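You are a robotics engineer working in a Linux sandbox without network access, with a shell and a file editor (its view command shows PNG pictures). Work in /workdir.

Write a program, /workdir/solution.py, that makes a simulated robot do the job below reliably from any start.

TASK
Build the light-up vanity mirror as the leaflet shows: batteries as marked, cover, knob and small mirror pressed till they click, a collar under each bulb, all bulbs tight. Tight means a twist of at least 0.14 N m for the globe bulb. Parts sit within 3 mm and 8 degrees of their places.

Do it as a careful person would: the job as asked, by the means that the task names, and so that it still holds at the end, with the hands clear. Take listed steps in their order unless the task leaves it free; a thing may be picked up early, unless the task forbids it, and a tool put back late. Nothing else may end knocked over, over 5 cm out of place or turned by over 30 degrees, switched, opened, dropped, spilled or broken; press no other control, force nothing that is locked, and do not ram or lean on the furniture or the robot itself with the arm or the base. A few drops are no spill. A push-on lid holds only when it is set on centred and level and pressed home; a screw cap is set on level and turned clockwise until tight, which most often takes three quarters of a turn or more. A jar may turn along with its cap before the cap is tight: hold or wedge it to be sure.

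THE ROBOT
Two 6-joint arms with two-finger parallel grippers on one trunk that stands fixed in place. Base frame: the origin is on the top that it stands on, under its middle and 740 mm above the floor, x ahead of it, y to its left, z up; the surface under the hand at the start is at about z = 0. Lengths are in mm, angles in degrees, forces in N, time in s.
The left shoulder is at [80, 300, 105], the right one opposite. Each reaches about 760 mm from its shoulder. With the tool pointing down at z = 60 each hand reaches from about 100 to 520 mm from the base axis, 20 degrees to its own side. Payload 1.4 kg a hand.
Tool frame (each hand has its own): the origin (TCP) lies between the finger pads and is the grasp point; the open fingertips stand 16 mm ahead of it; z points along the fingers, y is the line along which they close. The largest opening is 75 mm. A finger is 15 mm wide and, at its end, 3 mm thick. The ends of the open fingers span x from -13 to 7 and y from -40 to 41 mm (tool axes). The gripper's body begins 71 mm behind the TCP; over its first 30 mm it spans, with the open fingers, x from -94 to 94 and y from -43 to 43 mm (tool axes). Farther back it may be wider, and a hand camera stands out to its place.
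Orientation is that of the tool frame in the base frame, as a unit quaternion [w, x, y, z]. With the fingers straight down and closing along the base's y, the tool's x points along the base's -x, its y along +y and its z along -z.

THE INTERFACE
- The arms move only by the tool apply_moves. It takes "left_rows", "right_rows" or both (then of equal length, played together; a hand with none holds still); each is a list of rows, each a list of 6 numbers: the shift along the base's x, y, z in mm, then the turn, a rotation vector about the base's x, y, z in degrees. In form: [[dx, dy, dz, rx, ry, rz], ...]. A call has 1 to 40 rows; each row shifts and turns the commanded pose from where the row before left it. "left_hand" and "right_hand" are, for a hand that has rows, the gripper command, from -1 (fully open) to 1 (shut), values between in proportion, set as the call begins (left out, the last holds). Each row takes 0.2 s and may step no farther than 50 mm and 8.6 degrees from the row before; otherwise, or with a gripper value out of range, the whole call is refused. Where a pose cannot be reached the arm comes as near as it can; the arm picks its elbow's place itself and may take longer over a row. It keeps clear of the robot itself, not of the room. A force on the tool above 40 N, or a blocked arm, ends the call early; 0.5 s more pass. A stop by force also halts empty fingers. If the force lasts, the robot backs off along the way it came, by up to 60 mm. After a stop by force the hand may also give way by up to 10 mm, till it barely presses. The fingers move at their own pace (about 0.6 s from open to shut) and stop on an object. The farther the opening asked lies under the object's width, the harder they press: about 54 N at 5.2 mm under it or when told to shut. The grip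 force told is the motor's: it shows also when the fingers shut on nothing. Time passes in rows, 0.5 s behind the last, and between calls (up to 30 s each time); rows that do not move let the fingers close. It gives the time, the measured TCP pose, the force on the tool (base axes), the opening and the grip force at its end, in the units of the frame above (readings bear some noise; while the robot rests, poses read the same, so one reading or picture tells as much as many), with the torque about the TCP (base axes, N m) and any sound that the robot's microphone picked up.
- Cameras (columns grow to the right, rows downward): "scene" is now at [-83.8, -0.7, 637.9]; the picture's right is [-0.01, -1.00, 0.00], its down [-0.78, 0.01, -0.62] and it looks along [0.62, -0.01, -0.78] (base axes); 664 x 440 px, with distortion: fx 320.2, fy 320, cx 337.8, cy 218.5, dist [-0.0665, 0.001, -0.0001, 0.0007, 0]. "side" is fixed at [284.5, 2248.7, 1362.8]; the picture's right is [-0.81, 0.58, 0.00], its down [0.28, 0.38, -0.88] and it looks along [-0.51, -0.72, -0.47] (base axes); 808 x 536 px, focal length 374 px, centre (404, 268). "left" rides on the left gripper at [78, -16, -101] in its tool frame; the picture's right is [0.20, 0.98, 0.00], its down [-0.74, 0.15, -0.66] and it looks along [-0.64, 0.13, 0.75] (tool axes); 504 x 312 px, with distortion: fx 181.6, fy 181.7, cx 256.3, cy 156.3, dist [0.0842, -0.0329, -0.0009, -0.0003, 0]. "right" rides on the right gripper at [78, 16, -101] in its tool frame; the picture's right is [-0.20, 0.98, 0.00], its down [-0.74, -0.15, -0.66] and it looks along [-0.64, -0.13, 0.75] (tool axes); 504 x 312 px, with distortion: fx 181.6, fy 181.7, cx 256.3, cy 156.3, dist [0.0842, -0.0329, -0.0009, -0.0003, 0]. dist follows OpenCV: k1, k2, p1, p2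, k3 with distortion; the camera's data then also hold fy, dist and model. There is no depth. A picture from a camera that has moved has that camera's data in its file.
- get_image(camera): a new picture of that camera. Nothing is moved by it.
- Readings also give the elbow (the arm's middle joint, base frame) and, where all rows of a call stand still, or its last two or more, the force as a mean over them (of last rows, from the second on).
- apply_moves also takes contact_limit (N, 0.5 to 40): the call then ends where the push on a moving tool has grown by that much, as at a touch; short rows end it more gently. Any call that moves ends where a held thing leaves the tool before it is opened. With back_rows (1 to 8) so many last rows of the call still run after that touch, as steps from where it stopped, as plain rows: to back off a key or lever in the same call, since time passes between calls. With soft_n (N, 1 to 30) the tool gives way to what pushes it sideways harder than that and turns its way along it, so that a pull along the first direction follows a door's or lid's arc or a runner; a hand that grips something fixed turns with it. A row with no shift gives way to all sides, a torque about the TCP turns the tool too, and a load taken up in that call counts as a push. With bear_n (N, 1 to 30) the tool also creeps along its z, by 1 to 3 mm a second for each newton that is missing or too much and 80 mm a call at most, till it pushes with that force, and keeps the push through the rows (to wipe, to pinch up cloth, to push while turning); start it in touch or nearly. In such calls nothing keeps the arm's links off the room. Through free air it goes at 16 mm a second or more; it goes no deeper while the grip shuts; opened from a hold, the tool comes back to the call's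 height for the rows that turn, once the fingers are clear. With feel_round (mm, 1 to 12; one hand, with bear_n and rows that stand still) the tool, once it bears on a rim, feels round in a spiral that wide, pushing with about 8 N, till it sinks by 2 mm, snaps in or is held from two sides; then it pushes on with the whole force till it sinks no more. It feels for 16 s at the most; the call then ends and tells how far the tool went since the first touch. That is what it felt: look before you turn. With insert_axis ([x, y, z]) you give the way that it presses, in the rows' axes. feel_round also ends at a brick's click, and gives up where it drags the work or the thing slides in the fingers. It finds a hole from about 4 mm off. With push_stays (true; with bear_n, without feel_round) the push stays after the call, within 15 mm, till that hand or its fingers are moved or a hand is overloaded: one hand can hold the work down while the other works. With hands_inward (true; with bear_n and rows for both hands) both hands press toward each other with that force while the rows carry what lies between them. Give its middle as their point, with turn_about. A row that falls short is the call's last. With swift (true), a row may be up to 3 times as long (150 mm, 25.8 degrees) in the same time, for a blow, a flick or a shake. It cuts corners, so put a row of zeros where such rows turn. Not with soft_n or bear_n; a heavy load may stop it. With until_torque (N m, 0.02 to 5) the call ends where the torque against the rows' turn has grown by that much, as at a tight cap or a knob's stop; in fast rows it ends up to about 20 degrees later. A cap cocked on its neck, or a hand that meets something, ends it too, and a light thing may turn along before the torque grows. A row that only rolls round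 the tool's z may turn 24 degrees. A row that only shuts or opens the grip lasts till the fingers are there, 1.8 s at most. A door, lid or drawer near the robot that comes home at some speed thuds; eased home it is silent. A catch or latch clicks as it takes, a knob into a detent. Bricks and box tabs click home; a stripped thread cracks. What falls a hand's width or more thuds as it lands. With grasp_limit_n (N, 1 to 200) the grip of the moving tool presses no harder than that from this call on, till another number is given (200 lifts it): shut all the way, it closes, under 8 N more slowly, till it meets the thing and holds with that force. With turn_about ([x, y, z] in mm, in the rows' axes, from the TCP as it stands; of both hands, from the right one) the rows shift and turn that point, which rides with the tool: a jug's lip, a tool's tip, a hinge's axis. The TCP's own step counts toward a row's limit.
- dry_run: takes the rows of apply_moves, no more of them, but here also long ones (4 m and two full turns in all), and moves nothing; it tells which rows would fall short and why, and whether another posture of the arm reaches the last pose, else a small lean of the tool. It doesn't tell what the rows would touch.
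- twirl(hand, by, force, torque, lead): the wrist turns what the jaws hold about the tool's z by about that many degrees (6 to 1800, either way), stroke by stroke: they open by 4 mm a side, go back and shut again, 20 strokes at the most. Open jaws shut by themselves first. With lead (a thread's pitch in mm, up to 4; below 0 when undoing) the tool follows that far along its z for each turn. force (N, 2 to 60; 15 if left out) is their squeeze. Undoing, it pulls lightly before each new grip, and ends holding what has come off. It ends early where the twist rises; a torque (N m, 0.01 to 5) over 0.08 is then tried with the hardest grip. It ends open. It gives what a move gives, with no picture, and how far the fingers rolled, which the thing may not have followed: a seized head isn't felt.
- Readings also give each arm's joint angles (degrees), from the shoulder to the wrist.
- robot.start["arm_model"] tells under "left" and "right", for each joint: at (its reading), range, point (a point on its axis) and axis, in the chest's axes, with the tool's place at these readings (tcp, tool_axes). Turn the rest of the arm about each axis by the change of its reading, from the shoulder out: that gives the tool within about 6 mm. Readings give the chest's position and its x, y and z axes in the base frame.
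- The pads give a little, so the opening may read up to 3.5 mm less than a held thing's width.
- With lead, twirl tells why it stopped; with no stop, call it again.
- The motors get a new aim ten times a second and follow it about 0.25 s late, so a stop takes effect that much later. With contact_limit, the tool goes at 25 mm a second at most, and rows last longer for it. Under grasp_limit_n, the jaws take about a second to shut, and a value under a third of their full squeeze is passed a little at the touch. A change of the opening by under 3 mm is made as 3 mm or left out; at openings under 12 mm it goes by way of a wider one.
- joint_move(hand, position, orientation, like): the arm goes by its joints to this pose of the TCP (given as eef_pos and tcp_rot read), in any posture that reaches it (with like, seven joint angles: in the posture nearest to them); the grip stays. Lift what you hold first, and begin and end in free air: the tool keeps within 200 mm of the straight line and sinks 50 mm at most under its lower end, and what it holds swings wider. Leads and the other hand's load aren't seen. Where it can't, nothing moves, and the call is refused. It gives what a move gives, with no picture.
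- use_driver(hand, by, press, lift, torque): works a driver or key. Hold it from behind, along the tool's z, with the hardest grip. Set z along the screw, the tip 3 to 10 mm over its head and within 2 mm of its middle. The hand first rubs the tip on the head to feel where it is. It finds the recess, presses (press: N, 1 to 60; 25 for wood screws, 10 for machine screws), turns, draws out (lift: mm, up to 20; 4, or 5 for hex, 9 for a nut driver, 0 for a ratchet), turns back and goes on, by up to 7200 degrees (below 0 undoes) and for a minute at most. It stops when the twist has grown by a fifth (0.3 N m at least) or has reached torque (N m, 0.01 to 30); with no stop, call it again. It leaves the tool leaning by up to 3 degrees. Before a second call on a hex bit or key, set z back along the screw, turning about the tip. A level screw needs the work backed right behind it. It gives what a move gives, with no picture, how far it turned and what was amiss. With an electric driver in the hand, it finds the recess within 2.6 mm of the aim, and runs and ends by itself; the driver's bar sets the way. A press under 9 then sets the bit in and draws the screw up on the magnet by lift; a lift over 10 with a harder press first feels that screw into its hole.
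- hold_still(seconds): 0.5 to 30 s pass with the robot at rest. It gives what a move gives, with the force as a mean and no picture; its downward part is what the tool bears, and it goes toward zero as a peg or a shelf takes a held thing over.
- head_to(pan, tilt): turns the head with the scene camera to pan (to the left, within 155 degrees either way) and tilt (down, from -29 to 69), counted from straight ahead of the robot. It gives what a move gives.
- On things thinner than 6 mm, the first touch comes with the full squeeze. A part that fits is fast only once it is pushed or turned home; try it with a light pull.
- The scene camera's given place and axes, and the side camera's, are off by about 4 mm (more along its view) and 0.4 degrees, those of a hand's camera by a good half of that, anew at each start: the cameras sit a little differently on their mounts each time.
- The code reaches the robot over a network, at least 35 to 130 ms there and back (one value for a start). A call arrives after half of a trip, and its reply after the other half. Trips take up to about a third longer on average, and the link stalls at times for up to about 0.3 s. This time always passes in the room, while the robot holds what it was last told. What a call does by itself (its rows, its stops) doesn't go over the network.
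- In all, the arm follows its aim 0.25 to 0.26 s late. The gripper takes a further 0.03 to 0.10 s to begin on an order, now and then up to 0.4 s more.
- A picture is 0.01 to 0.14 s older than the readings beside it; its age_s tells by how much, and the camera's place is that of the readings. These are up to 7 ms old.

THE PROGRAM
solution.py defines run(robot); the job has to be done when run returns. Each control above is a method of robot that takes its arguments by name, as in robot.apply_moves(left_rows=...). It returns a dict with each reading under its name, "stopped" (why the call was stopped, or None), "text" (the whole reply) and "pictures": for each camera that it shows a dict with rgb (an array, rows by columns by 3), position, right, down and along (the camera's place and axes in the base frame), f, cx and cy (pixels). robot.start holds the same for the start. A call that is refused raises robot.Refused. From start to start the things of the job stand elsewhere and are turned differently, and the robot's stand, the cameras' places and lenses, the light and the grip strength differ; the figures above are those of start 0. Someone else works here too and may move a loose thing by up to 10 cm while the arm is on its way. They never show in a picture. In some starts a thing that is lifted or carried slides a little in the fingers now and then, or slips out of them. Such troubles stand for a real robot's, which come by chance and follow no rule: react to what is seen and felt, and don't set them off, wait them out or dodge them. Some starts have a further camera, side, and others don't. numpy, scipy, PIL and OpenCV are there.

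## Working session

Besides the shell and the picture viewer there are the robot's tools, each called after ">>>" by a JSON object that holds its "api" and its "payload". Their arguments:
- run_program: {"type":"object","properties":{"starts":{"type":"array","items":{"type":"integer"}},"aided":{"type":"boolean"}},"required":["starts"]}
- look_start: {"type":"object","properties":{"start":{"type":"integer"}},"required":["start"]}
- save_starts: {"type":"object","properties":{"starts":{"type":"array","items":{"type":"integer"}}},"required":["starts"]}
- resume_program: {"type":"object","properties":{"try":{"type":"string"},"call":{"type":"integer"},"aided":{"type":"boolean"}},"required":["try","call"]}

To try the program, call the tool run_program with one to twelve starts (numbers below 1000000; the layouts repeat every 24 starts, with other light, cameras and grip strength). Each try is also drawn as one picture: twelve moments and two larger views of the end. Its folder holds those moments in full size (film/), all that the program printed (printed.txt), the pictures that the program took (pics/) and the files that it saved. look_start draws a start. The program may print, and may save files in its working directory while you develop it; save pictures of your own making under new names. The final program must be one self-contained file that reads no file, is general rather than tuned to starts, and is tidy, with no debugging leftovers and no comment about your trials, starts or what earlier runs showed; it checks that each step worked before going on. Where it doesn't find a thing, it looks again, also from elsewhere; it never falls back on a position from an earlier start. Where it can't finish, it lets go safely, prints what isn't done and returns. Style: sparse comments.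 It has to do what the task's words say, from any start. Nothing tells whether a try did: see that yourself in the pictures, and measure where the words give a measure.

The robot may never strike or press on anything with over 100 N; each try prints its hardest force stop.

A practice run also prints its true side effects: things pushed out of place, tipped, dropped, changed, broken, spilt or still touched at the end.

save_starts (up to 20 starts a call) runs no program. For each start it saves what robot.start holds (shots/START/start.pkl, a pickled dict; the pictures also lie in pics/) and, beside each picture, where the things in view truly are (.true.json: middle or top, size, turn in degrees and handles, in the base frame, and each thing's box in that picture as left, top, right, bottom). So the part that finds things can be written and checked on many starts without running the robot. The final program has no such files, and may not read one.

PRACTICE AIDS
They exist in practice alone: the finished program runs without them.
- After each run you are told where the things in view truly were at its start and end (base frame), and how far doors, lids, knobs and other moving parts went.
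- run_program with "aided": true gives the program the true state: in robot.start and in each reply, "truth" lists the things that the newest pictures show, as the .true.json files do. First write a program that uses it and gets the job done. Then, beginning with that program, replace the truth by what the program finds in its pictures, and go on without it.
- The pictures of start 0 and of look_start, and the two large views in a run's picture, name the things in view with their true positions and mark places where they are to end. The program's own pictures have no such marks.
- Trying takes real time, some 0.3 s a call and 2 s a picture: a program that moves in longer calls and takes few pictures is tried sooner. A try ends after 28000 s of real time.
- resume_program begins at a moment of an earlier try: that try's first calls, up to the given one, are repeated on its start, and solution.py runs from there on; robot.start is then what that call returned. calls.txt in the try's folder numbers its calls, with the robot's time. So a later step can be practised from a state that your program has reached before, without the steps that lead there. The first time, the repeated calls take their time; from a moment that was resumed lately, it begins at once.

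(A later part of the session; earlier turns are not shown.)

```bash
cd /workdir && cat src/c_room.py src/d_sight.py
```

```text
# ------------------------------------------------------- shapes and clearance

class Solid:
    """A box, or with two sizes an upright cylinder, rounded outward by pad."""

    def __init__(self, T, half, pad=0, floor=False):
        self.T, self.half, self.pad, self.floor = T, np.array(half, float), pad, floor
        self.reach = norm(self.half) + pad

    def distance(self, points):
        p = (points - self.T[:3, 3]) @ self.T[:3, :3]
        if len(self.half) == 2:
            p = np.stack([np.hypot(p[..., 0], p[..., 1]), p[..., 2]], -1)
        q = abs(p) - self.half
        return norm(np.maximum(q, 0), axis=-1) + np.minimum(q.max(-1), 0) - self.pad

    def outline(self, eye):
        """Points, tangents and outward normals of the silhouette seen from eye."""
        e = (eye - self.T[:3, 3]) @ self.T[:3, :3]
        if not self.half.any():
            out, k = circle(36) @ along(e, e)[:3, :3].T, self.pad / norm(e)
            rows = [(self.pad * (k * unit(e) + np.sqrt(1 - k * k) * out), np.cross(out, unit(e)), out)]
        elif len(self.half) == 2:
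            (r, h), rows = self.half, []
            out = circle(int(r + 12))
            for s in (1, -1):
                o = out[(out @ e > r) != (s * e[2] > h)]
                rows.append((r * o + s * h * Z, np.cross(o, Z), unit(o + s * Z)))
                if norm(e[:2]) > r:
                    o = turn(Z, heading(e) + s * np.degrees(np.arccos(r / norm(e[:2]))))[:3, 0]
                    p = np.linspace(r * o - .8 * h * Z, r * o + .8 * h * Z, int(h / 2) + 1)
                    rows.append((p, 0 * p + Z, 0 * p + o))
        else:
            rows = []
            for (i, j, k), s, t in itertools.product(((0, 1, 2), (1, 2, 0), (2, 0, 1)), (1, -1), (1, -1)):
                if (s * e[j] > self.half[j]) != (t * e[k] > self.half[k]):
                    out, run = s * np.eye(3)[j] + t * np.eye(3)[k], np.eye(3)[i]
                    p = out * self.half + np.linspace(-run, run, int(self.half[i] / 4) + 3) * (self.half[i] - 3)
                    rows.append((p, 0 * p + run, 0 * p + unit(out)))
        p, tangents, outward = map(np.vstack, zip(*rows))
        return apply(self.T, p), tangents @ self.T[:3, :3].T, outward @ self.T[:3, :3].T


def beads(a, b, radius, count):
    return np.c_[np.linspace(a, b, count), np.full(count, radius)]


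def finger_balls():
    rows = []
    for z, thick, count in ((14, 2, 3), (9, 2.6, 4), (2, 3.6, 5), (-7, 5.5, 6), (-17, 9, 6),
                            (-29, 14, 5), (-43, 20, 4), (-58, 24, 5)):
        r, back = max(2, thick / 2), np.interp(z, [-55, -40, 16], [-94, -58, -3])
        rows.append(beads((7 - r, thick / 2, z), (back + r, thick / 2, z), r, count))
    return np.vstack(rows)


FINGER = finger_balls()
PALM = np.vstack([beads((-78, y, -80), (-8, y, -80), 17, 3) for y in (-26, 0, 26)]
                 + [beads((-44, 0, -115), (-44, 0, -165), 32, 2)])


def hand_balls(arm, opening):
    side = FINGER + [0, opening / 2, 0, 0]
    lens = arm.given_mount[:3, 3] - 20 * arm.given_mount[:3, 2]
    return np.vstack([side, side * [1, -1, 1, 1], PALM, np.r_[lens, 19]])


def carried(T, balls):
    centres = apply(T, balls[:, :3])
    return np.concatenate([centres, np.broadcast_to(balls[:, 3:], centres.shape[:-1] + (1,))], -1)


LINK_BALLS = [(1, beads((0, 0, 150), (0, 0, 264), 44, 3)), (2, beads((30, 0, 55), (245, 0, 60), 40, 5)),
              (3, beads((20, 0, 0), (74, 0, 65), 40, 2))]


def body_balls(arm, a, hand):
    F = arm.base() @ links(a)
    return np.concatenate([carried(F[..., i, :, :], b) for i, b in LINK_BALLS + [(6, hand)]], -2)


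def clearance(balls, solids, table=True):
    """The least distance, for each set of balls, from the table and the solids."""
    centres, radii = balls[..., :3], balls[..., 3]
    least = np.minimum(centres[..., 2] - radii, 45) if table else np.full(radii.shape, 45.)
    for solid in solids:
        near = ((centres - solid.T[:3, 3]) ** 2).sum(-1) < (solid.reach + radii + least) ** 2
        least[near] = np.minimum(least[near], solid.distance(centres[near]) - radii[near])
    return least.min(-1)


# ------------------------------------------------- the kit, in the frame's axes

BOARD_TOP, RACK_TOP, FRAME_TOP, SOCKET_TOP = 8, 29, 30, 50
SOCKETS = [(x, y) for x in (97, 26, -45) for y in (138, -138)]
RACK_HOLES = [(x, y) for x in (-95, -10, 75) for y in (240, -240)]
BAYS = [(-100, y) for y in (-28, 32, 92)]
PEG, SHAFT, HOLDER = (-22, -62), (-100, -115), (-100, 32)


def frame_solids(frame):
    return ([Solid(frame @ pose((0, 0, 19)), (131, 170, 11), floor=True),
             Solid(frame @ pose((26.4, 0, 30)), (94, 108, 2.3), floor=True),
             Solid(frame @ pose((*PEG, 36)), (5, 6)), Solid(frame @ pose((*SHAFT, 35)), (3, 5))]
            + [Solid(frame @ pose((-100, y, 35)), (10.5, 12, 6)) for y in (-58, 2, 62, 122)]
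            + [Solid(frame @ pose((*xy, 40)), (12, 10)) for xy in SOCKETS])


def board_solids(board):
    leaflet = board @ pose((248, 0, 140)) @ turn(Y, 36.1)
    return ([Solid(board @ pose((105, 0, 4)), (250, 440, 4), floor=True),
             Solid(leaflet @ pose((60, 0, 0)), (61, 211, 165)),
             Solid(board @ pose((880, 0, 0)), (500, 2000, 2000))]
            + [Solid(board @ pose((-10, y, 18.5)), (111, 18, 10.5)) for y in (240, -240)])


def support(board, frame, points):
    """The height of what a thing at these points would rest on."""
    b, f = abs(apply(inv(board @ pose((105, 0, 0))), points)), abs(apply(inv(frame), points))
    height = np.where((b[..., 0] < 250) & (b[..., 1] < 440), BOARD_TOP, 0.)
    return np.where((f[..., 0] < 131) & (f[..., 1] < 170), FRAME_TOP, height)


# ---------------------------------------------------------------- pictures

def sample(image, uv):
    flat = np.nan_to_num(uv, nan=-9).reshape(-1, 2).astype(np.float32)
    count = len(flat)
    grid = np.resize(flat, (count // 512 + 1, 512, 2))
    values = cv2.remap(image, grid, None, cv2.INTER_LINEAR)
    return values.reshape(-1, *image.shape[2:])[:count].reshape(uv.shape[:-1] + image.shape[2:])


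class View:
    """A picture of a hand camera with its pose, and what blocks its sight."""

    def __init__(self, arm, rgb, T):
        self.arm, self.T, self.local, self.quality = arm, T, None, (0, 0, 0)
        self.state, self.opening = arm.state(), arm.opening
        self.rgb = cv2.GaussianBlur(rgb.astype(np.float32), (0, 0), .6)
        self.depth = np.zeros(rgb.shape[:2], np.float32)
        self.depth[2:-2, 2:-2] = 5000
        self.maps = {}

    def project(self, points, T=None):
        T = self.T if T is None else T
        return self.image_of((points - T[:3, 3]) @ T[:3, :3])

    def image_of(self, p):
        fx, fy, cx, cy, (k1, k2, p1, p2, _) = self.arm.lens
        z = np.maximum(p[..., 2], 1e-3)
        x, y = p[..., 0] / z, p[..., 1] / z
        r = x * x + y * y
        g = np.where(r < 2.7, 1 + k1 * r + k2 * r * r, 9)
        uv = np.stack([fx * (x * g + 2 * p1 * x * y + p2 * (r + 2 * x * x)) + cx,
                       fy * (y * g + p1 * (r + 2 * y * y) + 2 * p2 * x * y) + cy], -1)
        return np.clip(uv, -999, 1999)

    def block(self, groups):
        """Hide what lies behind each group of balls."""
        around = circle(10)
        for balls in groups:
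            p = (balls[:, :3] - self.T[:3, 3]) @ self.T[:3, :3]
            seen = (p[:, 2] > balls[:, 3]) & (p[:, 2] > .45 * norm(p, axis=1))
            if not seen.any():
                continue
            p, radii = p[seen], balls[seen, 3]
            u = unit(np.cross(p, [.01, 1, 0]))
            rim = around[:, :1, None] * u + around[:, 1:2, None] * unit(np.cross(p, u))
            rim = p + rim * radii[:, None] * 1.1
            rim[..., 2] = np.maximum(rim[..., 2], norm(rim[..., :2], axis=-1) / 1.64)
            mask = np.zeros(self.depth.shape, np.uint8)
            hull = cv2.convexHull(self.image_of(rim).reshape(-1, 2).round().astype(np.int32))
            cv2.fillConvexPoly(mask, hull, 1)
            self.depth[mask > 0] = np.minimum(self.depth[mask > 0], norm(p, axis=1).min())

    def shows(self, points, uv=None):
        uv = self.project(points) if uv is None else uv
        column = np.clip(uv[..., 0] + .5, 0, self.depth.shape[1] - 1).astype(int)
        row = np.clip(uv[..., 1] + .5, 0, self.depth.shape[0] - 1).astype(int)
        return self.depth[row, column] > norm(points - self.T[:3, 3], axis=-1)

    def map(self, name):
        if name not in self.maps:
            self.maps[name] = COLOURS[name](*np.moveaxis(self.rgb / self.arm.white + .04, 2, 0)).astype(np.float32)
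        return self.maps[name]

    def edges(self, points, tangents, outward, colour, kind, reach):
        """Search across each point for a rise (1), a fall (-1), either (0) or a line (2)."""
        uv = self.project(points)
        t = self.project(points + .5 * tangents) - uv
        n = unit(t[:, ::-1] * [-1, 1])
        n *= np.sign(((self.project(points + .5 * outward) - uv) * n).sum(1))[:, None]
        steps = np.arange(-reach - 2, reach + 2.01, .5)
        line = uv[:, None] + steps[:, None] * n[:, None]
        values = sample(self.map(colour), line)
        rise = values[:, 5:-3] - values[:, 3:-5]
        if kind == 2:
            left, right = values[:, :-8], values[:, 8:]
            strength = values[:, 4:-4] - np.maximum(left, right) / 2 - (left + right) / 4
        else:
            strength = kind * rise if kind else norm(rise, axis=-1)
        steps = steps[4:-4]
        strength = strength * self.shows(points[:, None], line[:, 4:-4])
        best = np.clip((strength * np.exp(-.5 * (steps / reach) ** 2)).argmax(1), 1, len(steps) - 2)
        a, b, c = (strength[np.arange(len(uv)), best + k] for k in (-1, 0, 1))
        found = uv + (steps[best] + (a - c) / 4 / np.minimum(a - 2 * b + c, -1e-6))[:, None] * n
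        shown = self.shows(points, uv + 1.5 * n) & self.shows(points, uv - 1.5 * n)
        return found, n, np.where(shown & (b >= a) & (b >= c), b, 0), shown


def exposure(g):
    return np.percentile(g[::4, ::4], 90)


COLOURS = {
    'light': lambda r, g, b: (r + g + b) / 3 / exposure(g),
    'tones': lambda r, g, b: np.dstack([(r + g + b) / 3, 2 * (r - g), 1.5 * (g - b)]) / exposure(g),
    'warm': lambda r, g, b: np.log(np.sqrt(r * g) / b),
    'gold': lambda r, g, b: np.clip(np.log(g / b) / .35 - .3, 0, 1),
    'pink': lambda r, g, b: np.clip((np.log(r / g) - .9 * np.log(g / b)) / .11 - .4, 0, 1),
    'blue': lambda r, g, b: np.clip(np.log(b / r) / .4 - .3, 0, 1),
    'white': lambda r, g, b: (np.clip(g / exposure(g) / .2 - 2.2, 0, 1)
                              * np.clip(2 - np.hypot(np.log(r / g), np.log(g / b)) / .12, 0, 1)),
    'slope': lambda r, g, b: np.dstack(np.gradient(cv2.GaussianBlur((r + g + b) / 3 / exposure(g), (0, 0), .7))[::-1]),
}


def hand_groups(arm, opening):
    """The hand as a few convex pieces, a little enlarged."""
    z = FINGER[:, 2]
    groups = [PALM[:9] + [0, 0, 0, 4]]
    for flip in (1, -1):
        side = (FINGER + [0, opening / 2, 0, 2]) * [1, flip, 1, 1]
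        groups += [side[z > -10], side[z < -5]]
    return groups


def solve_pose(residuals, count, information, mean, scale, rounds=4):
    """Robust Gauss-Newton with a Gaussian prior; gives the values and what the data told."""
    x = np.zeros(count)
    for _ in range(rounds):
        r = residuals(x)
        J = np.array([residuals(x + .01 * e) - r for e in np.eye(count)]).T / .01
        weight = 1 / (1 + (r / scale) ** 2) / (.15 + scale ** 2)
        told = J.T @ (weight[:, None] * J)
        x = x + np.linalg.solve(told + information, information @ (mean - x) - J.T @ (weight * r))
    return x, told, residuals(x)


# --------------------------------------------------- the frame as a landmark

def frame_lines():
    def run(a, b, outward, count):
        return np.linspace(a, b, count), np.tile(outward, (count, 1))

    holes = [(np.add((*xy, SOCKET_TOP), 7.05 * circle(14)), circle(14)) for xy in SOCKETS]
    floor = [run((x + s * 6.8, y - 8, 31), (x + s * 6.8, y + 12, 31), s * X, 4)
             for x, y in BAYS for s in (1, -1)]
    rim = ([run((x, -100, 32.3), (x, 100, 32.3), X, 24) for x in (-66.3, 119.1)]
           + [run((-60, y, 32.3), (115, y, 32.3), Y, 22) for y in (-106.4, 106.4)])
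    sides = ([run((130 * s, -160, 29.3), (130 * s, 160, 29.3), s * X, 24) for s in (1, -1)]
             + [run((-120, 169 * s, 29.3), (120, 169 * s, 29.3), s * Y, 20) for s in (1, -1)])
    return [(*map(np.vstack, zip(*lines)), colour, kind, least) for lines, colour, kind, least in
            ((holes + floor, 'light', 1, .06), (rim, 'warm', 2, .03), (sides, 'light', -1, .05))]


def frame_probes():
    dark = [(*xy, 50) for xy in SOCKETS] * 3 + [(-100, y, 31) for y in range(-60, 130, 10)]
    white = ([(x, y, 30) for x in (-75, -9, 62, 122) for y in (-160, -138, -118, 118, 138, 160)]
             + [(x, y, 30) for x in (-122, -79) for y in range(-160, 161, 20)]
             + [p for xy in SOCKETS for p in np.add((*xy, 50), 10 * circle(4))])
    grey = [(x, y, 15) for x in range(-120, 121, 30) for y in (-184, 184)]
    return np.array(dark + white + grey, float), np.repeat([-1.5, 1, -.5], [len(dark), len(white), len(grey)])


FRAME_LINES, (PROBES, PROBE_TONES) = frame_lines(), frame_probes()


def probe_scores(view, p, blur):
    """How well the frame's dark and light spots, given in camera axes, match the picture."""
    uv = view.image_of(p)
    seen = view.shows(view.T[:3, 3] + norm(p, axis=-1)[..., None] * Z, uv)
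    tones = sample(np.log(cv2.GaussianBlur(view.map('light'), (0, 0), blur) + .1), uv)
    count = seen.sum(-1, keepdims=True) + 1e-6
    a, b = ((v - (v * seen).sum(-1, keepdims=True) / count) * seen for v in (tones, PROBE_TONES))
    match = (a * b).sum(-1) / np.sqrt((a * a + .01 * seen).sum(-1) * (b * b).sum(-1) + 1e-9)
    return match * np.minimum(1, count[:, 0] / 70) ** .5


def fit_frame(view, frame, guess, spread, reaches):
    """Move the view's camera, within the given covariance, onto the frame's edges."""
    information = np.linalg.inv(spread)
    for reach in reaches:
        data, shown_count = [], 0
        for points, outward, colour, kind, least in FRAME_LINES:
            points, outward = apply(frame, points), outward @ frame[:3, :3].T
            found, n, strength, shown = view.edges(points, np.cross(outward, Z), outward, colour, kind, reach)
            if kind == -1:
                shown &= ((view.T[:3, 3] - points) * outward).sum(1) < -10
            good = shown & (strength > least)
            data.append((points[good], found[good], n[good]))
            shown_count += shown.sum()
        points, found, n = map(np.vstack, zip(*data))
        residuals = lambda x: ((view.project(points, moved(view.T, x)) - found) * n).sum(1)
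        x, told, r = solve_pose(residuals, 6, information, gap(guess, view.T), reach / 7, 3)
        view.T = moved(view.T, x)
    return told, (abs(r) < .5).sum(), shown_count
```

```bash
cd /workdir && cat src/e_parts.py src/e_pfind.py src/f_find.py
```

```text
# ------------------------------------------------------------------- parts

DOWN = pose(R=np.diag([-1, 1, -1]))


def ring_of(radius, ball, count):
    return np.c_[radius * circle(count), np.full(count, ball)]


def spots(xs, ys, z):
    return np.array(list(itertools.product(xs, ys, [z])), float)


class Part:
    """A loose part. T is its pose in the room, or in the tool while it is held."""
    turns = np.arange(0, 360, 15)
    tilts = np.array([0, 10, -10, 20, -20, 30, -30, 38, -38, 45, -45])
    grip, push, count, rings, yaws = 30, 26, 1, (), (0,)

    def __init__(self, T):
        self.T, self.holder, self.fitted, self.views = T, None, False, []

    def solids(self, T=None):
        T = self.T if T is None else T
        return [Solid(T @ s.T, s.half, s.pad) for s in self.shape]

    def outline(self, T, eye):
        solids, rows = self.solids(T), []
        for solid in solids:
            p, tangents, outward = solid.outline(eye)
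            ray = p + unit(eye - p) * np.arange(-12, 46, 4)[:, None, None]
            clear = np.all([(s.distance(ray) > -.5).all(0) for s in solids if s is not solid] + [p[:, 0] < np.inf], 0)
            rows.append((p[clear], tangents[clear], outward[clear]))
        for radius in self.rings:
            out = circle(24) @ T[:3, :3].T
            rows.append((apply(T, radius * circle(24) + self.half * Z), np.cross(out, T[:3, 2]), out))
        return tuple(map(np.vstack, zip(*rows)))

    def spheres(self, tool):
        return carried(tool @ self.T if self.holder else self.T, self.balls)

    def alike(self):
        """The turns that leave the part looking the same."""
        return turn(Z, self.turns)

    def pinches(self, spins, tilts, places=(0,), leans=(0,)):
        spin, tilt, place, lean = np.array(list(itertools.product(spins, tilts, places, leans)), float).T
        height = 3.5 - self.half + 6 * np.cos(np.radians(tilt)) + 5 * abs(np.sin(np.radians(tilt)))
        G = (pose(np.outer(place, X)) @ turn(X, lean) @ turn(Z, spin) @ pose(np.outer(height, Z))
             @ turn(Y, tilt) @ DOWN @ pose((-2, 0, -10)))
        return G, .012 * tilt ** 2 + .03 * lean ** 2 + .4 * abs(place)

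    def grasps(self):
        """Tool poses in the part's axes, and what each costs."""
        return self.pinches(self.turns, self.tilts)


class Battery(Part):
    """Lies along x, with the plus end ahead."""
    name, width, half, seat = 'battery', 14, 7, 38
    count, yaws = 3, range(0, 360, 15)
    shape = [Solid(turn(Y, 90), (7, 25))]
    balls = beads((-19, 0, 0), (19, 0, 0), 7, 6)
    marks = [('blue', .7, spots((-19, -11, -3, 5), (-2, 2), 3)), ('gold', .3, spots((16, 20), (-2, 2), 3)),
             ('blue', -.5, spots((-18, -6, 6, 20), (-13, 13), 0)), ('blue', -.3, spots((-33, 20), (0,), 0))]

    def alike(self):
        return turn(X, [0, 10, -10, 20, -20, 30, -30])

    def grasps(self):
        return self.pinches((0, 180), self.tilts, leans=(0, 10, -10, 20, -20, 30, -30))


class Cover(Part):
    name, width, half, seat = 'cover', 30, 10, 40
    turns = np.array([0, 180])
    yaws, shape = range(0, 180, 5), [Solid(pose(), (98.5, 15, 10))]
    balls = np.vstack([beads((-89, y, 0), (89, y, 0), 10, 14) for y in (5, -5)])
    marks = [('pink', 1, spots(np.linspace(-92, 92, 9), (-8, 8), 8)),
             ('pink', -.8, spots(np.linspace(-80, 80, 5), (-29, 29), 2)), ('pink', -.2, spots((-110, 110), (0,), 2))]

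    def grasps(self):
        return self.pinches(self.turns, self.tilts, (0, 15, -15, 35, -35, 60, -60, 85, -85))


class Knob(Part):
    name, width, half, seat = 'knob', 26, 8, 39
    shape, balls = [Solid(pose(), (13, 8))], ring_of(5, 8, 6)
    marks = [('gold', 1, np.vstack([8 * circle(8), 3 * circle(3)]) + 4 * Z), ('gold', -.9, 22 * circle(12))]


class Mirror(Part):
    name, width, half, seat = 'small mirror', 56, 7, 40
    shape, balls, rings = [Solid(pose(), (28, 7))], ring_of(21, 7, 14), (25,)
    marks = [('pink', 1.3, 26.8 * circle(20) + 5 * Z), ('pink', -1, 15 * circle(8) + 7 * Z),
             ('pink', -.7, 38 * circle(12))]


class Collar(Part):
    name, width, half, seat = 'collar', 44, 9, 39
    count, shape, balls, rings = 6, [Solid(pose(), (22, 9))], ring_of(13, 9, 10), (12.5,)
    marks = [('gold', 1, 17.5 * circle(14) + 7 * Z), ('gold', -.6, 32 * circle(12))]


class Bulb(Part):
    """The origin is the globe's middle, and the thread points down its z."""
    name, width, half, seat = 'bulb', 40, 20, 92
    count = 6
    shape = [Solid(pose(), (0, 0, 0), 20), Solid(pose((0, 0, -22.5)), (12, 6.5)), Solid(pose((0, 0, -36)), (6.8, 7))]
    balls = np.array([[0, 0, 0, 20], [0, 0, -20, 12], [0, 0, -33, 7], [0, 0, -39, 7.]])
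    marks = [('white', 1, np.vstack([9 * circle(6), [(0, 0, 9), (0, 0, -9), (0, 0, -22)]]))]

    def grasps(self):
        spin, tilt = np.array(list(itertools.product(self.turns, range(-110, 111, 5))), float).T
        return turn(Z, spin) @ turn(Y, tilt) @ DOWN @ pose((0, 0, -4)), 0 * tilt


KINDS = (Battery, Cover, Mirror, Collar, Knob, Bulb)


# ------------------------------------------------------------ finding parts

def sharpness(view, centres):
    sight = view.T[:3, 3] - centres
    return np.minimum(2, (300 / norm(sight, axis=-1)) ** 2) * np.clip(unit(sight)[..., 2], .05, 1)


def pooled(views, centres, measure):
    """The mean over the views of a score, each weighted by how well it shows the spot."""
    total, weights = np.zeros(len(centres)), np.full(len(centres), .06)
    for view in views:
        weight = sharpness(view, centres)
        uv = view.project(centres)
        some = (weight > .12) & (uv > -30).all(1) & (uv < np.add(view.depth.shape[::-1], 30)).all(1)
        if some.any():
            score, share = measure(view, some)
            weight = weight[some] * np.clip(2 * share - .7, 0, 1)
            total[some] += weight * score
            weights[some] += weight
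    return total / weights


def colour_scores(marks, T, views):
    def measure(view, some):
        score, share = 0, 1
        for colour, weight, points in marks:
            p = apply(T[some], points)
            uv = view.project(p)
            seen = view.shows(p, uv)
            score = score + weight * (sample(view.map(colour), uv) * seen).sum(1) / (seen.sum(1) + 1e-6)
            share = np.minimum(share, seen.mean(1) + .2 * (weight < 0))
        return score, share
    return pooled(views, T[:, :3, 3], measure)


def slope_scores(view, p, outward):
    """How well the picture's slopes run across the outlines p."""
    uv = view.project(p)
    n = unit(view.project(p + outward) - uv)
    g, seen = sample(view.map('slope'), uv), view.shows(p, uv)
    across = (abs((g * n).sum(-1)) - abs(g[..., 0] * n[..., 1] - g[..., 1] * n[..., 0])) / (norm(g, axis=-1) + .015)
    return (across * seen).sum(-1) / (seen.sum(-1) + 1e-6), seen.mean(-1)


def globe_scores(centres, views):
    def measure(view, some):
        sight = unit(centres[some] - view.T[:3, 3])[:, None]
        u = unit(np.cross(sight, [1, .1, 0]))
        out = circle(18)[:, :1] * u + circle(18)[:, 1:2] * np.cross(sight, u)
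        return slope_scores(view, centres[some, None] + 20 * out, out)
    return pooled(views, centres, measure)


def peaks(scores, centres, apart, count, least):
    scores, found = scores.copy(), []
    while len(found) < count and len(scores) and scores.max() > least:
        found.append(scores.argmax())
        scores[norm(centres[:, :2] - centres[found[-1], :2], axis=1) < apart] = -9
    return found


def neck_pose(centre, views, floor):
    """The likeliest way for a bulb's neck to point from a globe at centre."""
    drops = [d for d in (-3, 16, 30, 43, 65) if abs(centre[2] - floor - max(20, 7 + 46 * np.sin(np.radians(d)))) < 11]
    ways = [(yaw, 90 - drop) for yaw in range(0, 360, 10) for drop in drops or [16]]
    if centre[2] - floor > 40:
        ways.append((0, 0))
    T = np.array([pose(centre) @ turn(Z, yaw) @ turn(Y, tilt) for yaw, tilt in ways])
    stations = np.array([(-19, 12), (-23, 12), (-27, 12), (-33, 6.8), (-37, 6.8), (-41, 6.8)])

    def measure(view, some):
        axis, sight = T[some, :3, 2], unit(centre - view.T[:3, 3])
        side = unit(np.cross(axis, sight))[:, None]
        out = np.concatenate([side * s + 0 * stations[:, :1] for s in (1, -1)], 1)
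        p = centre + np.tile(axis[:, None] * stations[:, :1], (1, 2, 1)) + out * np.tile(stations[:, 1:], (2, 1))
        open_air = norm(np.cross(p - centre, sight), axis=-1) > 22
        each, seen = slope_scores(view, p[..., None, :], out[..., None, :])
        return (each * open_air + .25 * ~open_air).mean(1), seen.mean(1)

    score = (pooled(views, T[:, :3, 3], measure)
             + .4 * colour_scores([('white', 1, spots((-6, 0, 6), (-6, 6), -24))], T, views))
    return T[score.argmax()]


def fit_part(part, T, views, mean, spread, reaches):
    """Fit the outline to the views; gives the pose and the share of the outline that is found."""
    information = np.diag(np.r_[np.power(spread, -2.), 10])
    for reach in reaches:
        data = []
        for view in views:
            p, tangents, outward = part.outline(T, view.T[:3, 3])
            found, n, strength, shown = view.edges(p, tangents, outward, 'tones', 0, reach)
            good = strength > .022
            data.append((view, apply(inv(T), p[good]), found[good], n[good], shown.sum()))

        def residuals(x):
            S = moved(T, x[:6])
            return np.concatenate([((v.project(apply(S, p)) - found) * n).sum(1) + x[6] for v, p, found, n, _ in data])

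        x, told, r = solve_pose(residuals, 7, information, np.r_[gap(mean, T), 0], reach / 4, 2)
        T = moved(T, x[:6])
    return T, (abs(r) < .7).sum() / (sum(d[4] for d in data) + 8)


def best_views(part, T, views, count):
    rim = apply(T, part.balls[:, :3])
    worth = [sharpness(v, T[:3, 3]) * v.shows(np.vstack([rim + 9 * d for d in (X, -X, Y, -Y)])).mean() ** 2 for v in views]
    return [views[i] for i in np.argsort(worth)[::-1][:count] if worth[i] > .08]

    def floor(self, points):
        return support(self.board, self.frame(), points)

    def settle(self, part, T, views, reaches):
        """Fit a resting part, trusting its support as far as that is level."""
        floors = self.floor(apply(T, part.balls[:, :3]) + 6 * circle(4)[:, None])
        level = np.ptp(floors) == 0
        if isinstance(part, Bulb):
            return fit_part(part, T, views, T, (9, 9, 5, 12, 12, 12), reaches)
        height = floors.mean() + part.half
        mean = pose((*T[:2, 3], height)) @ turn(Z, heading(T[:3, 0]))
        return fit_part(part, T, views, mean, (9, 9, 1.5, 1.5, 1.5, 9) if level else (9, 9, 4, 10, 10, 9), reaches)

    def candidates(self, kind, cells, views):
        rest = pose(cells + np.outer(self.floor(cells) + kind.half, Z))
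        if kind is Bulb:
            holes = [p + 57 * Z for p in apply(self.board, [(*xy, 0) for xy in RACK_HOLES])
                     if norm(cells - p, axis=1).min() < 15]
            p = np.vstack([rest[:, :3, 3], rest[:, :3, 3] + 13 * Z, *holes])
            p = p[colour_scores([('white', 1, 8 * circle(3))], pose(p), views) > .5]
            score = globe_scores(p, views)
            return [neck_pose(p[i], views, min(BOARD_TOP, self.floor(p[i]))) for i in peaks(score, p, 25, 12, .2)]
        if len(kind.yaws) > 1:
            middle = [(kind.marks[0][0], 1, np.array([(0, 0, kind.half / 2)]))]
            rest = rest[colour_scores(middle, rest, views) > .4]
            rest = rest[::1 + len(rest) // 1500]
            rest = (rest[:, None] @ turn(Z, kind.yaws)).reshape(-1, 4, 4)
        else:
            colour, _, points = kind.marks[0]
            rest = rest[colour_scores([(colour, 1, points[::4])], rest, views) > .15]
        score = colour_scores(kind.marks, rest, views)
        return [rest[i] for i in peaks(score, rest[:, :3, 3], 14, 2 * kind.count + 3, .25)]

    def detect(self, cells, views, kinds=KINDS):
        """All loose parts that the views show near the cells, best first."""
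        fine = (cells[:, None] * [1, 1, 0] + spots(*[np.arange(-10.5, 11, 4.2)] * 2, 0)).reshape(-1, 3)
        fixed = [s for s in self.solids(None, [p for p in self.parts if not p.fitted]) if not s.floor]
        found = []
        for kind in kinds:
            for T in self.candidates(kind, fine, views):
                part = kind(T)
                part.views = best_views(part, T, views, 4)
                if part.views:
                    part.T, share = self.settle(part, T, part.views, (3, 2, 2))
                    part.score = share * min(1, colour_scores(kind.marks, part.T[None], views)[0] + .25)
                    if clearance(part.spheres(None), fixed, False) > -4:
                        found.append(part)
        kept = []
        for part in sorted(found, key=lambda p: -p.score):
            if clearance(part.spheres(None), [s for p in kept for s in p.solids()], False) > -5:
                kept.append(part)
        return kept
```

```bash
cd /workdir && cat src/f_bench.py src/g_plan.py
```

```text
# ------------------------------------- the bench: what is where, and getting about

class Bench:
    """Tracks the frame and the arms' errors in one Kalman filter, and plans free moves."""

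    def __init__(self, robot):
        self.robot, self.random = robot, np.random.default_rng(0)
        n = len(ERROR_MEAN)
        self.x = np.r_[ERROR_MEAN, ERROR_MEAN, 0, 0, 0]
        self.P = np.diag(np.r_[ERROR_SD, ERROR_SD, 0, 0, 0] ** 2)
        self.slots = {'left': np.arange(n), 'right': np.arange(n, 2 * n)}
        self.arms = [Arm(robot, 'left', self.x[:n]), Arm(robot, 'right', self.x[n:2 * n])]
        self.board, self.surveyed, self.parts = None, False, []

    def frame(self, x=None):
        x = self.x[-3:] if x is None else x
        return pose((x[0], x[1], 0)) @ turn(Z, x[2])

    def doubt(self, shift, spin):
        self.P[-3:, -3:] += np.diag([shift, shift, spin]) ** 2

    def other(self, arm):
        return self.arms[arm is self.arms[0]]

    def solids(self, arm, without=()):
        solids = [Solid(pose((-10, 0, 300)), (60, 300))]
        for a in self.arms:
            solids += [Solid(a.base() @ pose((5, 0, 70)), (52, 70)), Solid(a.base(), (38, 102, 18))]
        if arm:
            other = self.other(arm)
            for ball in body_balls(other, other.angles(), np.array([[-10, 0, -80, 115.]])):
                solids.append(Solid(pose(ball[:3]), (0, 0, 0), ball[3]))
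        if self.board is None:
            return solids + [Solid(pose(), (900, 1500, 125)), Solid(pose((1000, 0, 0)), (490, 1500, 280))]
        solids += board_solids(self.board) + frame_solids(self.frame())
        if arm and not self.surveyed:
            solids.append(Solid(pose(), (900, 1500, 90)))
        return solids + [s for part in self.parts if part not in without and not part.holder
                         for s in part.solids()]

    def hand(self, arm, opening=None):
        balls = hand_balls(arm, arm.opening if opening is None else opening)
        return np.vstack([balls, carried(arm.held.T, arm.held.balls)]) if arm.held else balls

    def room(self, arm, a, hand=None, solids=None):
        hand = self.hand(arm) if hand is None else hand
        return clearance(body_balls(arm, a, hand), self.solids(arm) if solids is None else solids)

    def route(self, arm, start, goal, hand):
        solids = self.solids(arm)
        ends = self.room(arm, np.array([start, goal]), hand, solids)
        up = lambda a, k: np.clip(a + k * np.array([0, -1, -.2, .2, 0, 0]), LOW + 4, HIGH - 4)
        folded = lambda a: np.r_[a[0], HOME[1:4], a[4:]]
        vias = [[]] + [via for k in (4, 9, 16, 26) for via in
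                       ([up(start, k)], [up(goal, k)], [up(start, k), up(goal, k)],
                        [up((start + goal) / 2, k)], [up(start, k), folded(goal)],
                        [folded(start), up(goal, k)])]
        vias += [[up(start, 9), folded(start), folded(goal), up(goal, 9)]]
        vias += [[up(start, 5), np.clip((start + goal) / 2 + self.random.normal(0, 25, 6), LOW + 4, HIGH - 4),
                  up(goal, 5)] for _ in range(40)]
        corners = [np.array([start, *via, goal]) for via in vias]
        best = (-np.inf, None)
        for c in sorted(corners, key=lambda c: norm(np.diff(c, axis=0) * [1, 1, 1, .6, .5, .4], axis=1).sum()):
            path = np.vstack([np.linspace(a, b, int(abs(b - a).max() / 2.5) + 2)[1:] for a, b in zip(c, c[1:])])
            way = np.cumsum(norm(np.diff(forward(np.vstack([start, path]))[:, :3, 3], axis=0), axis=1))
            need = np.minimum(26, np.minimum(ends[0] + .25 * way, ends[1] + .25 * (way[-1] - way)))
            spare = (self.room(arm, path, hand, solids) - need).min()
            if spare > -3:
                return path
            if spare > best[0]:
                best = (spare, path)
        if best[0] < -14:
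            print(start,goal,ends,best[0]); raise Trouble('no free way')
        return best[1]

    def travel(self, arm, goal, rest=1):
        if not arm.glide(self.route(arm, arm.angles(), goal, self.hand(arm)), rest=rest):
            raise Trouble('stopped on the way')

    def park(self, arm):
        if abs(arm.angles() - arm.home).max() > 4:
            self.travel(arm, arm.home, 0)

    def lookouts(self, arm, target, distance, tilt, count=2500):
        """Joint angles from which the camera sees the target above the fingertips."""
        draw = lambda a, b: self.random.uniform(a, b, count)
        T = (pose(target) @ turn(Z, draw(0, 360)) @ turn(Y, 180 - tilt * np.sqrt(draw(0, 1)))
             @ turn(Z, draw(0, 360)) @ pose(np.outer(draw(*distance), -Z))
             @ turn(X, draw(-28, -14)) @ turn(Y, draw(-22, 22)))
        a = arm.solve(T @ inv(arm.mount()))
        keep = arm.margin(a) > 4
        return a[keep], T[keep]

    def best_lookout(self, arm, a, cost):
        a = a[np.argsort(cost + .1 * norm((a - arm.angles()) * [1, 1, 1, .6, .5, .4], axis=1))]
        for some in np.array_split(a, len(a) // 100 + 1):
            free = self.room(arm, some) > 28
            if free.any():
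                return some[free][0]
        return None

    def face(self, arm, target, distance, tilt=60):
        self.park(self.other(arm))
        a, T = self.lookouts(arm, target, distance, tilt)
        a = self.best_lookout(arm, a, angle(T[:, :3, 3] - target, Z)) if len(a) else None
        if a is not None:
            self.travel(arm, a)
        return a is not None

    def blank(self, arm, rgb=None):
        view = View(arm, np.zeros((*arm.size, 3)) if rgb is None else rgb, arm.camera(arm.state(), arm.errors))
        view.block(carried(arm.tool(), group) for group in hand_groups(arm, arm.opening))
        return view

    def snap(self, arm):
        view = self.blank(arm, self.robot.get_image(camera=arm.name)['pictures'][arm.name]['rgb'])
        for a in self.arms:
            balls = body_balls(a, a.angles(), np.array([[-20, 0, -75, 95.]]))
            view.block([balls[:3], balls[3:8]] + ([] if a is arm else [balls[8:]]))
        return view

    def look(self, arm):
        view = self.snap(arm)
        self.register(view)
        return view

    def register(self, view):
        """Correct the filter by the frame's edges, if the view shows enough of them."""
        arm, frame = view.arm, self.frame()
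        slots = np.r_[self.slots[arm.name], np.arange(len(self.x) - 3, len(self.x))]
        self.P[slots[:6], slots[:6]] += .012 ** 2
        self.doubt(.05, .02)
        seen_as = lambda x: frame @ inv(self.frame(x[-3:])) @ arm.camera(view.state, x[:-3])
        view.T = guess = seen_as(self.x[slots])
        view.local = None
        H = np.zeros((6, len(self.x)))
        H[:, slots] = np.array([gap(seen_as(self.x[slots] + .01 * e), guess) for e in np.eye(len(slots))]).T / .01
        S = H @ self.P @ H.T + np.diag([.3] * 3 + [.07] * 3) ** 2
        probes = apply(frame, PROBES)
        shown = view.shows(probes)
        if shown.sum() < 25:
            return False
        depth = view.depth.copy()
        view.block(part.spheres(arm.tool()) for part in self.parts if part.holder in (None, arm))
        steps = self.random.multivariate_normal(np.zeros(6), S, 12)
        blur = np.mean([norm(view.project(probes[shown], moved(guess, s)) - view.project(probes[shown]), axis=1)
                        for s in steps])
        if blur > 4:
            view.T = moved(guess, self.search(view, probes, S))
        told, good, total = fit_frame(view, frame, guess, S, (5, 3, 2, 2) if blur > 1.5 else (3, 2, 2))
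        step, view.depth = gap(view.T, guess), depth
        view.quality = good, total, step @ np.linalg.solve(S, step)
        if good < max(20, .4 * total) or view.quality[2] > 45:
            view.T = guess
            return False
        gain = self.P @ H.T @ np.linalg.inv(S)
        self.x += gain @ step
        self.P -= gain @ (S - np.linalg.inv(np.linalg.inv(S) + told / 2)) @ gain.T
        self.P = (self.P + self.P.T) / 2
        view.local = inv(frame) @ view.T
        view.T = self.frame() @ view.local
        return True

    def search(self, view, probes, S):
        """A rough camera correction, by ever narrower random draws."""
        mean, spread = np.zeros(6), S * 1.5
        for blur, count in ((3, 2500), (2, 1000), (1.5, 600), (1, 600)):
            steps = self.random.multivariate_normal(mean, spread, count)
            T = pose(view.T[:3, 3] + steps[:, :3], turn(steps[:, 3:], 1)[:, :3, :3] @ view.T[:3, :3])
            score = probe_scores(view, apply(inv(T), probes), blur)
            top = steps[np.argsort(-score)[:14]]
            mean, spread = top[0], np.cov(top.T) * .6 + spread * .03
        return mean

    def find_frame(self, view):
        """Look for the frame anywhere on the table."""
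        spots = np.array(list(itertools.product(range(150, 560, 12), range(-800, 800, 12), range(-30, 31, 10))))
        spots = spots[view.shows(spots * [1, 1, 0])]
        frames = pose(spots * [1, 1, 0]) @ turn(Z, spots[:, 2])
        score = np.concatenate([probe_scores(view, apply(inv(view.T) @ T, PROBES), 2.5)
                                for T in np.array_split(frames, len(frames) // 2000 + 1)]) if len(spots) else []
        x, P = self.x.copy(), self.P.copy()
        for _ in range(3):
            if not len(spots) or score.max() < .3:
                break
            best = spots[score.argmax()]
            self.x[-3:], self.P[-3:], self.P[:, -3:] = best, 0, 0
            self.doubt(25, 5)
            if self.register(view) and view.quality[0] > max(70, .55 * view.quality[1]):
                return True
            self.x[:], self.P = x, P.copy()
            score[norm(spots[:, :2] - best[:2], axis=1) < 40] = 0
        return False

    def balance(self, view):
        points = apply(self.frame(), PROBES[PROBE_TONES > 0])
        colours = sample(view.rgb, view.project(points[view.shows(points)]))
        view.arm.white = np.percentile(colours, 65, axis=0).astype(np.float32)
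        view.maps = {}

    def calibrate(self):
        for arm in self.arms:
            arm.glide(np.linspace(arm.angles(), arm.angles() - [0, 12, 0, 0, 0, 0], 4)[1:])
            arm.glide(np.linspace(arm.angles(), arm.home, 20)[1:], **{f'{arm.name}_hand': .9})
        for y, x in ((150, 280), (450, 280), (-200, 280), (-500, 280), (0, 200), (300, 380), (650, 250),
                     (-300, 380), (100, 400), (-700, 250)):
            arm = self.arms[y < 0]
            if self.face(arm, np.array([x, y, 0.]), (380, 460), 45) and self.find_frame(view := self.snap(arm)):
                break
            self.park(arm)
        else:
            raise Trouble('the mirror frame is not to be seen')
        self.board, views = self.frame(), [view]
        for arm in (arm, self.other(arm)):
            self.park(self.other(arm))
            taken = np.zeros((0, 6))
            for k in range(9):
                middle = apply(self.frame(), [(-30, 0, 30)])[0]
                a, T = self.lookouts(arm, middle, (340, 520) if k < 2 else (220, 420), 58, 6000)
                novelty = norm((a[:, None] - taken) * [1, 1, 1, 1, 1, .6], axis=2).min(1, initial=90)
                a = self.best_lookout(arm, a, .025 * angle(T[:, :3, 3] - middle, Z) ** 2 - novelty) if len(a) else None
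                if a is None:
                    continue
                self.travel(arm, a)
                view = self.snap(arm)
                if self.register(view):
                    self.balance(view)
                    views.append(view)
                    self.board = self.frame()
                taken = np.vstack([taken, a])
                if sum(v.arm is arm for v in views) >= 6:
                    break
        return views

    def cells(self, on_frame=False):
        cells = apply(self.board, spots(range(-320, 281, 25), range(-525, 526, 25), 20))
        free = clearance(np.c_[cells + 40 * Z, 0 * cells[:, 0]][:, None], self.solids(None, self.parts)) > 0
        return cells[free & (cells[:, 0] > 0) & (on_frame | (frame_solids(self.frame())[0].distance(cells) > 0))]

    def survey(self, cells):
        """Pictures that show each of the cells from two or more places."""
        need, views = np.full(len(cells), 1.5), []

        def worth(T):
            sight = T[..., None, :3, 3] - cells
            far = norm(sight, axis=-1)
            hidden = np.any([board_solids(self.board)[1].distance(cells + k * sight) < 10 for k in (.15, .35, .6)], 0)
            return np.minimum(1, (330 / far) ** 2 * (sight[..., 2] / far) ** 1.5) * ~hidden

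        for arm in sorted(self.arms, key=lambda a: abs(a.angles() - a.home).max() < 4):
            own = cells[:, 1] * arm.foot[1, 3] > 0
            if not own.any():
                continue
            self.park(self.other(arm))
            targets = self.random.choice(cells[own], 70)
            a, T = map(np.concatenate, zip(*(self.lookouts(arm, t, (230, 380), 60, 150) for t in targets)))
            keep = self.random.permutation(len(a))[:500]
            keep = keep[self.room(arm, a[keep]) > 40]
            a, T = a[keep], T[keep]
            blank = self.blank(arm)
            p = apply(inv(T), cells)
            gives = worth(T) * blank.shows(apply(blank.T, p.reshape(-1, 3)).reshape(p.shape))
            gives *= gives > .15
            for _ in range(8):
                gain = np.minimum(gives, need)[:, own].sum(1)
                if not len(gain) or gain.max() < 9:
                    break
                best = (gain - .05 * norm(a - arm.angles(), axis=1)).argmax()
                self.travel(arm, a[best])
                views.append(self.look(arm))
                need = np.maximum(0, need - gives[best] * views[-1].shows(cells))
                gives[norm(T[:, :3, 3] - T[best, :3, 3], axis=1) < 70] = 0
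        self.surveyed = True
        return views


# ---------------------------------------------------------- choosing a grasp

def spread_for(part):
    return min(75, part.width + 20)


class Planner:
    def __init__(self, bench):
        self.bench = bench

    def rate(self, arm, part, T, opening, rise, strict=True):
        """The cost of putting the tool at each pose from above; infinite where it can't."""
        cost = np.full(len(T), np.inf)
        a, above = arm.solve(T), arm.solve(raised(T, rise))
        margin = np.minimum(arm.margin(a), arm.margin(above))
        ok = (margin > 2.5) & (T[:, 2, 2] < -.55)
        if not ok.any():
            return cost
        solids, hand = self.bench.solids(arm, [part]), hand_balls(arm, opening)
        near = [s for s in solids if s.distance(T[ok][:, :3, 3]).min() < 330]
        floors = [s for s in near if s.floor]
        things = [s for s in near if not s.floor]
        low, high = body_balls(arm, a[ok], hand), body_balls(arm, above[ok], hand)
        room = np.minimum(clearance(low, things, table=False), clearance(high, things, table=False))
        body = clearance(np.delete(low, np.s_[10:10 + 2 * len(FINGER)], 1), floors + things)
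        tips = clearance(low, floors)
        penalty = (40 * np.exp(-room / 2.5) + 40 * np.exp(-body / 5) + 30 * np.exp(-margin[ok] / 5)
                   + .008 * angle(T[ok][:, :3, 2], -Z) ** 2 + .02 * abs(a[ok][:, 5]))
        cost[ok] = np.where((room > (1 if strict else -4)) & (body > 3) & (tips > .5), penalty, np.inf)
        return cost

    def outlook(self, arm, T):
        """A cost for seeing little of the frame from these tool poses."""
        p = apply(inv(T @ arm.mount()) @ self.bench.frame(), PROBES[::3])
        x, y = p[..., 0] / p[..., 2], p[..., 1] / p[..., 2]
        seen = (p[..., 2] > 30) & (abs(x) < 1.25) & (abs(y) < .8) & ((y < -.2) | (abs(x) > .55))
        return 25 * np.exp(-seen.sum(-1) / 12)

    def table(self, arm, part, start, goals, G, grasp_cost, fitting):
        """The cheapest way to take the part at start and set it at one of the goals."""
        first = grasp_cost + self.rate(arm, part, start @ G, spread_for(part), 30)
        best = (np.inf, None, None)
        order = [i for i in np.argsort(first) if np.isfinite(first[i])]
        known = {}
        for i in order:
            if first[i] > best[0]:
                break
            T = goals @ G[i]
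            keys = [t.round(2).tobytes() for t in T + 1e-7]
            if any(key not in known for key in keys):
                cost = self.rate(arm, part, T, part.width + 8, 22)
                known.update(zip(keys, cost + (self.outlook(arm, T) if fitting else 0)))
            cost = first[i] + np.array([known[key] for key in keys])
            if cost.min() < best[0]:
                best = (cost.min(), G[i], goals[cost.argmin()])
        return best
```

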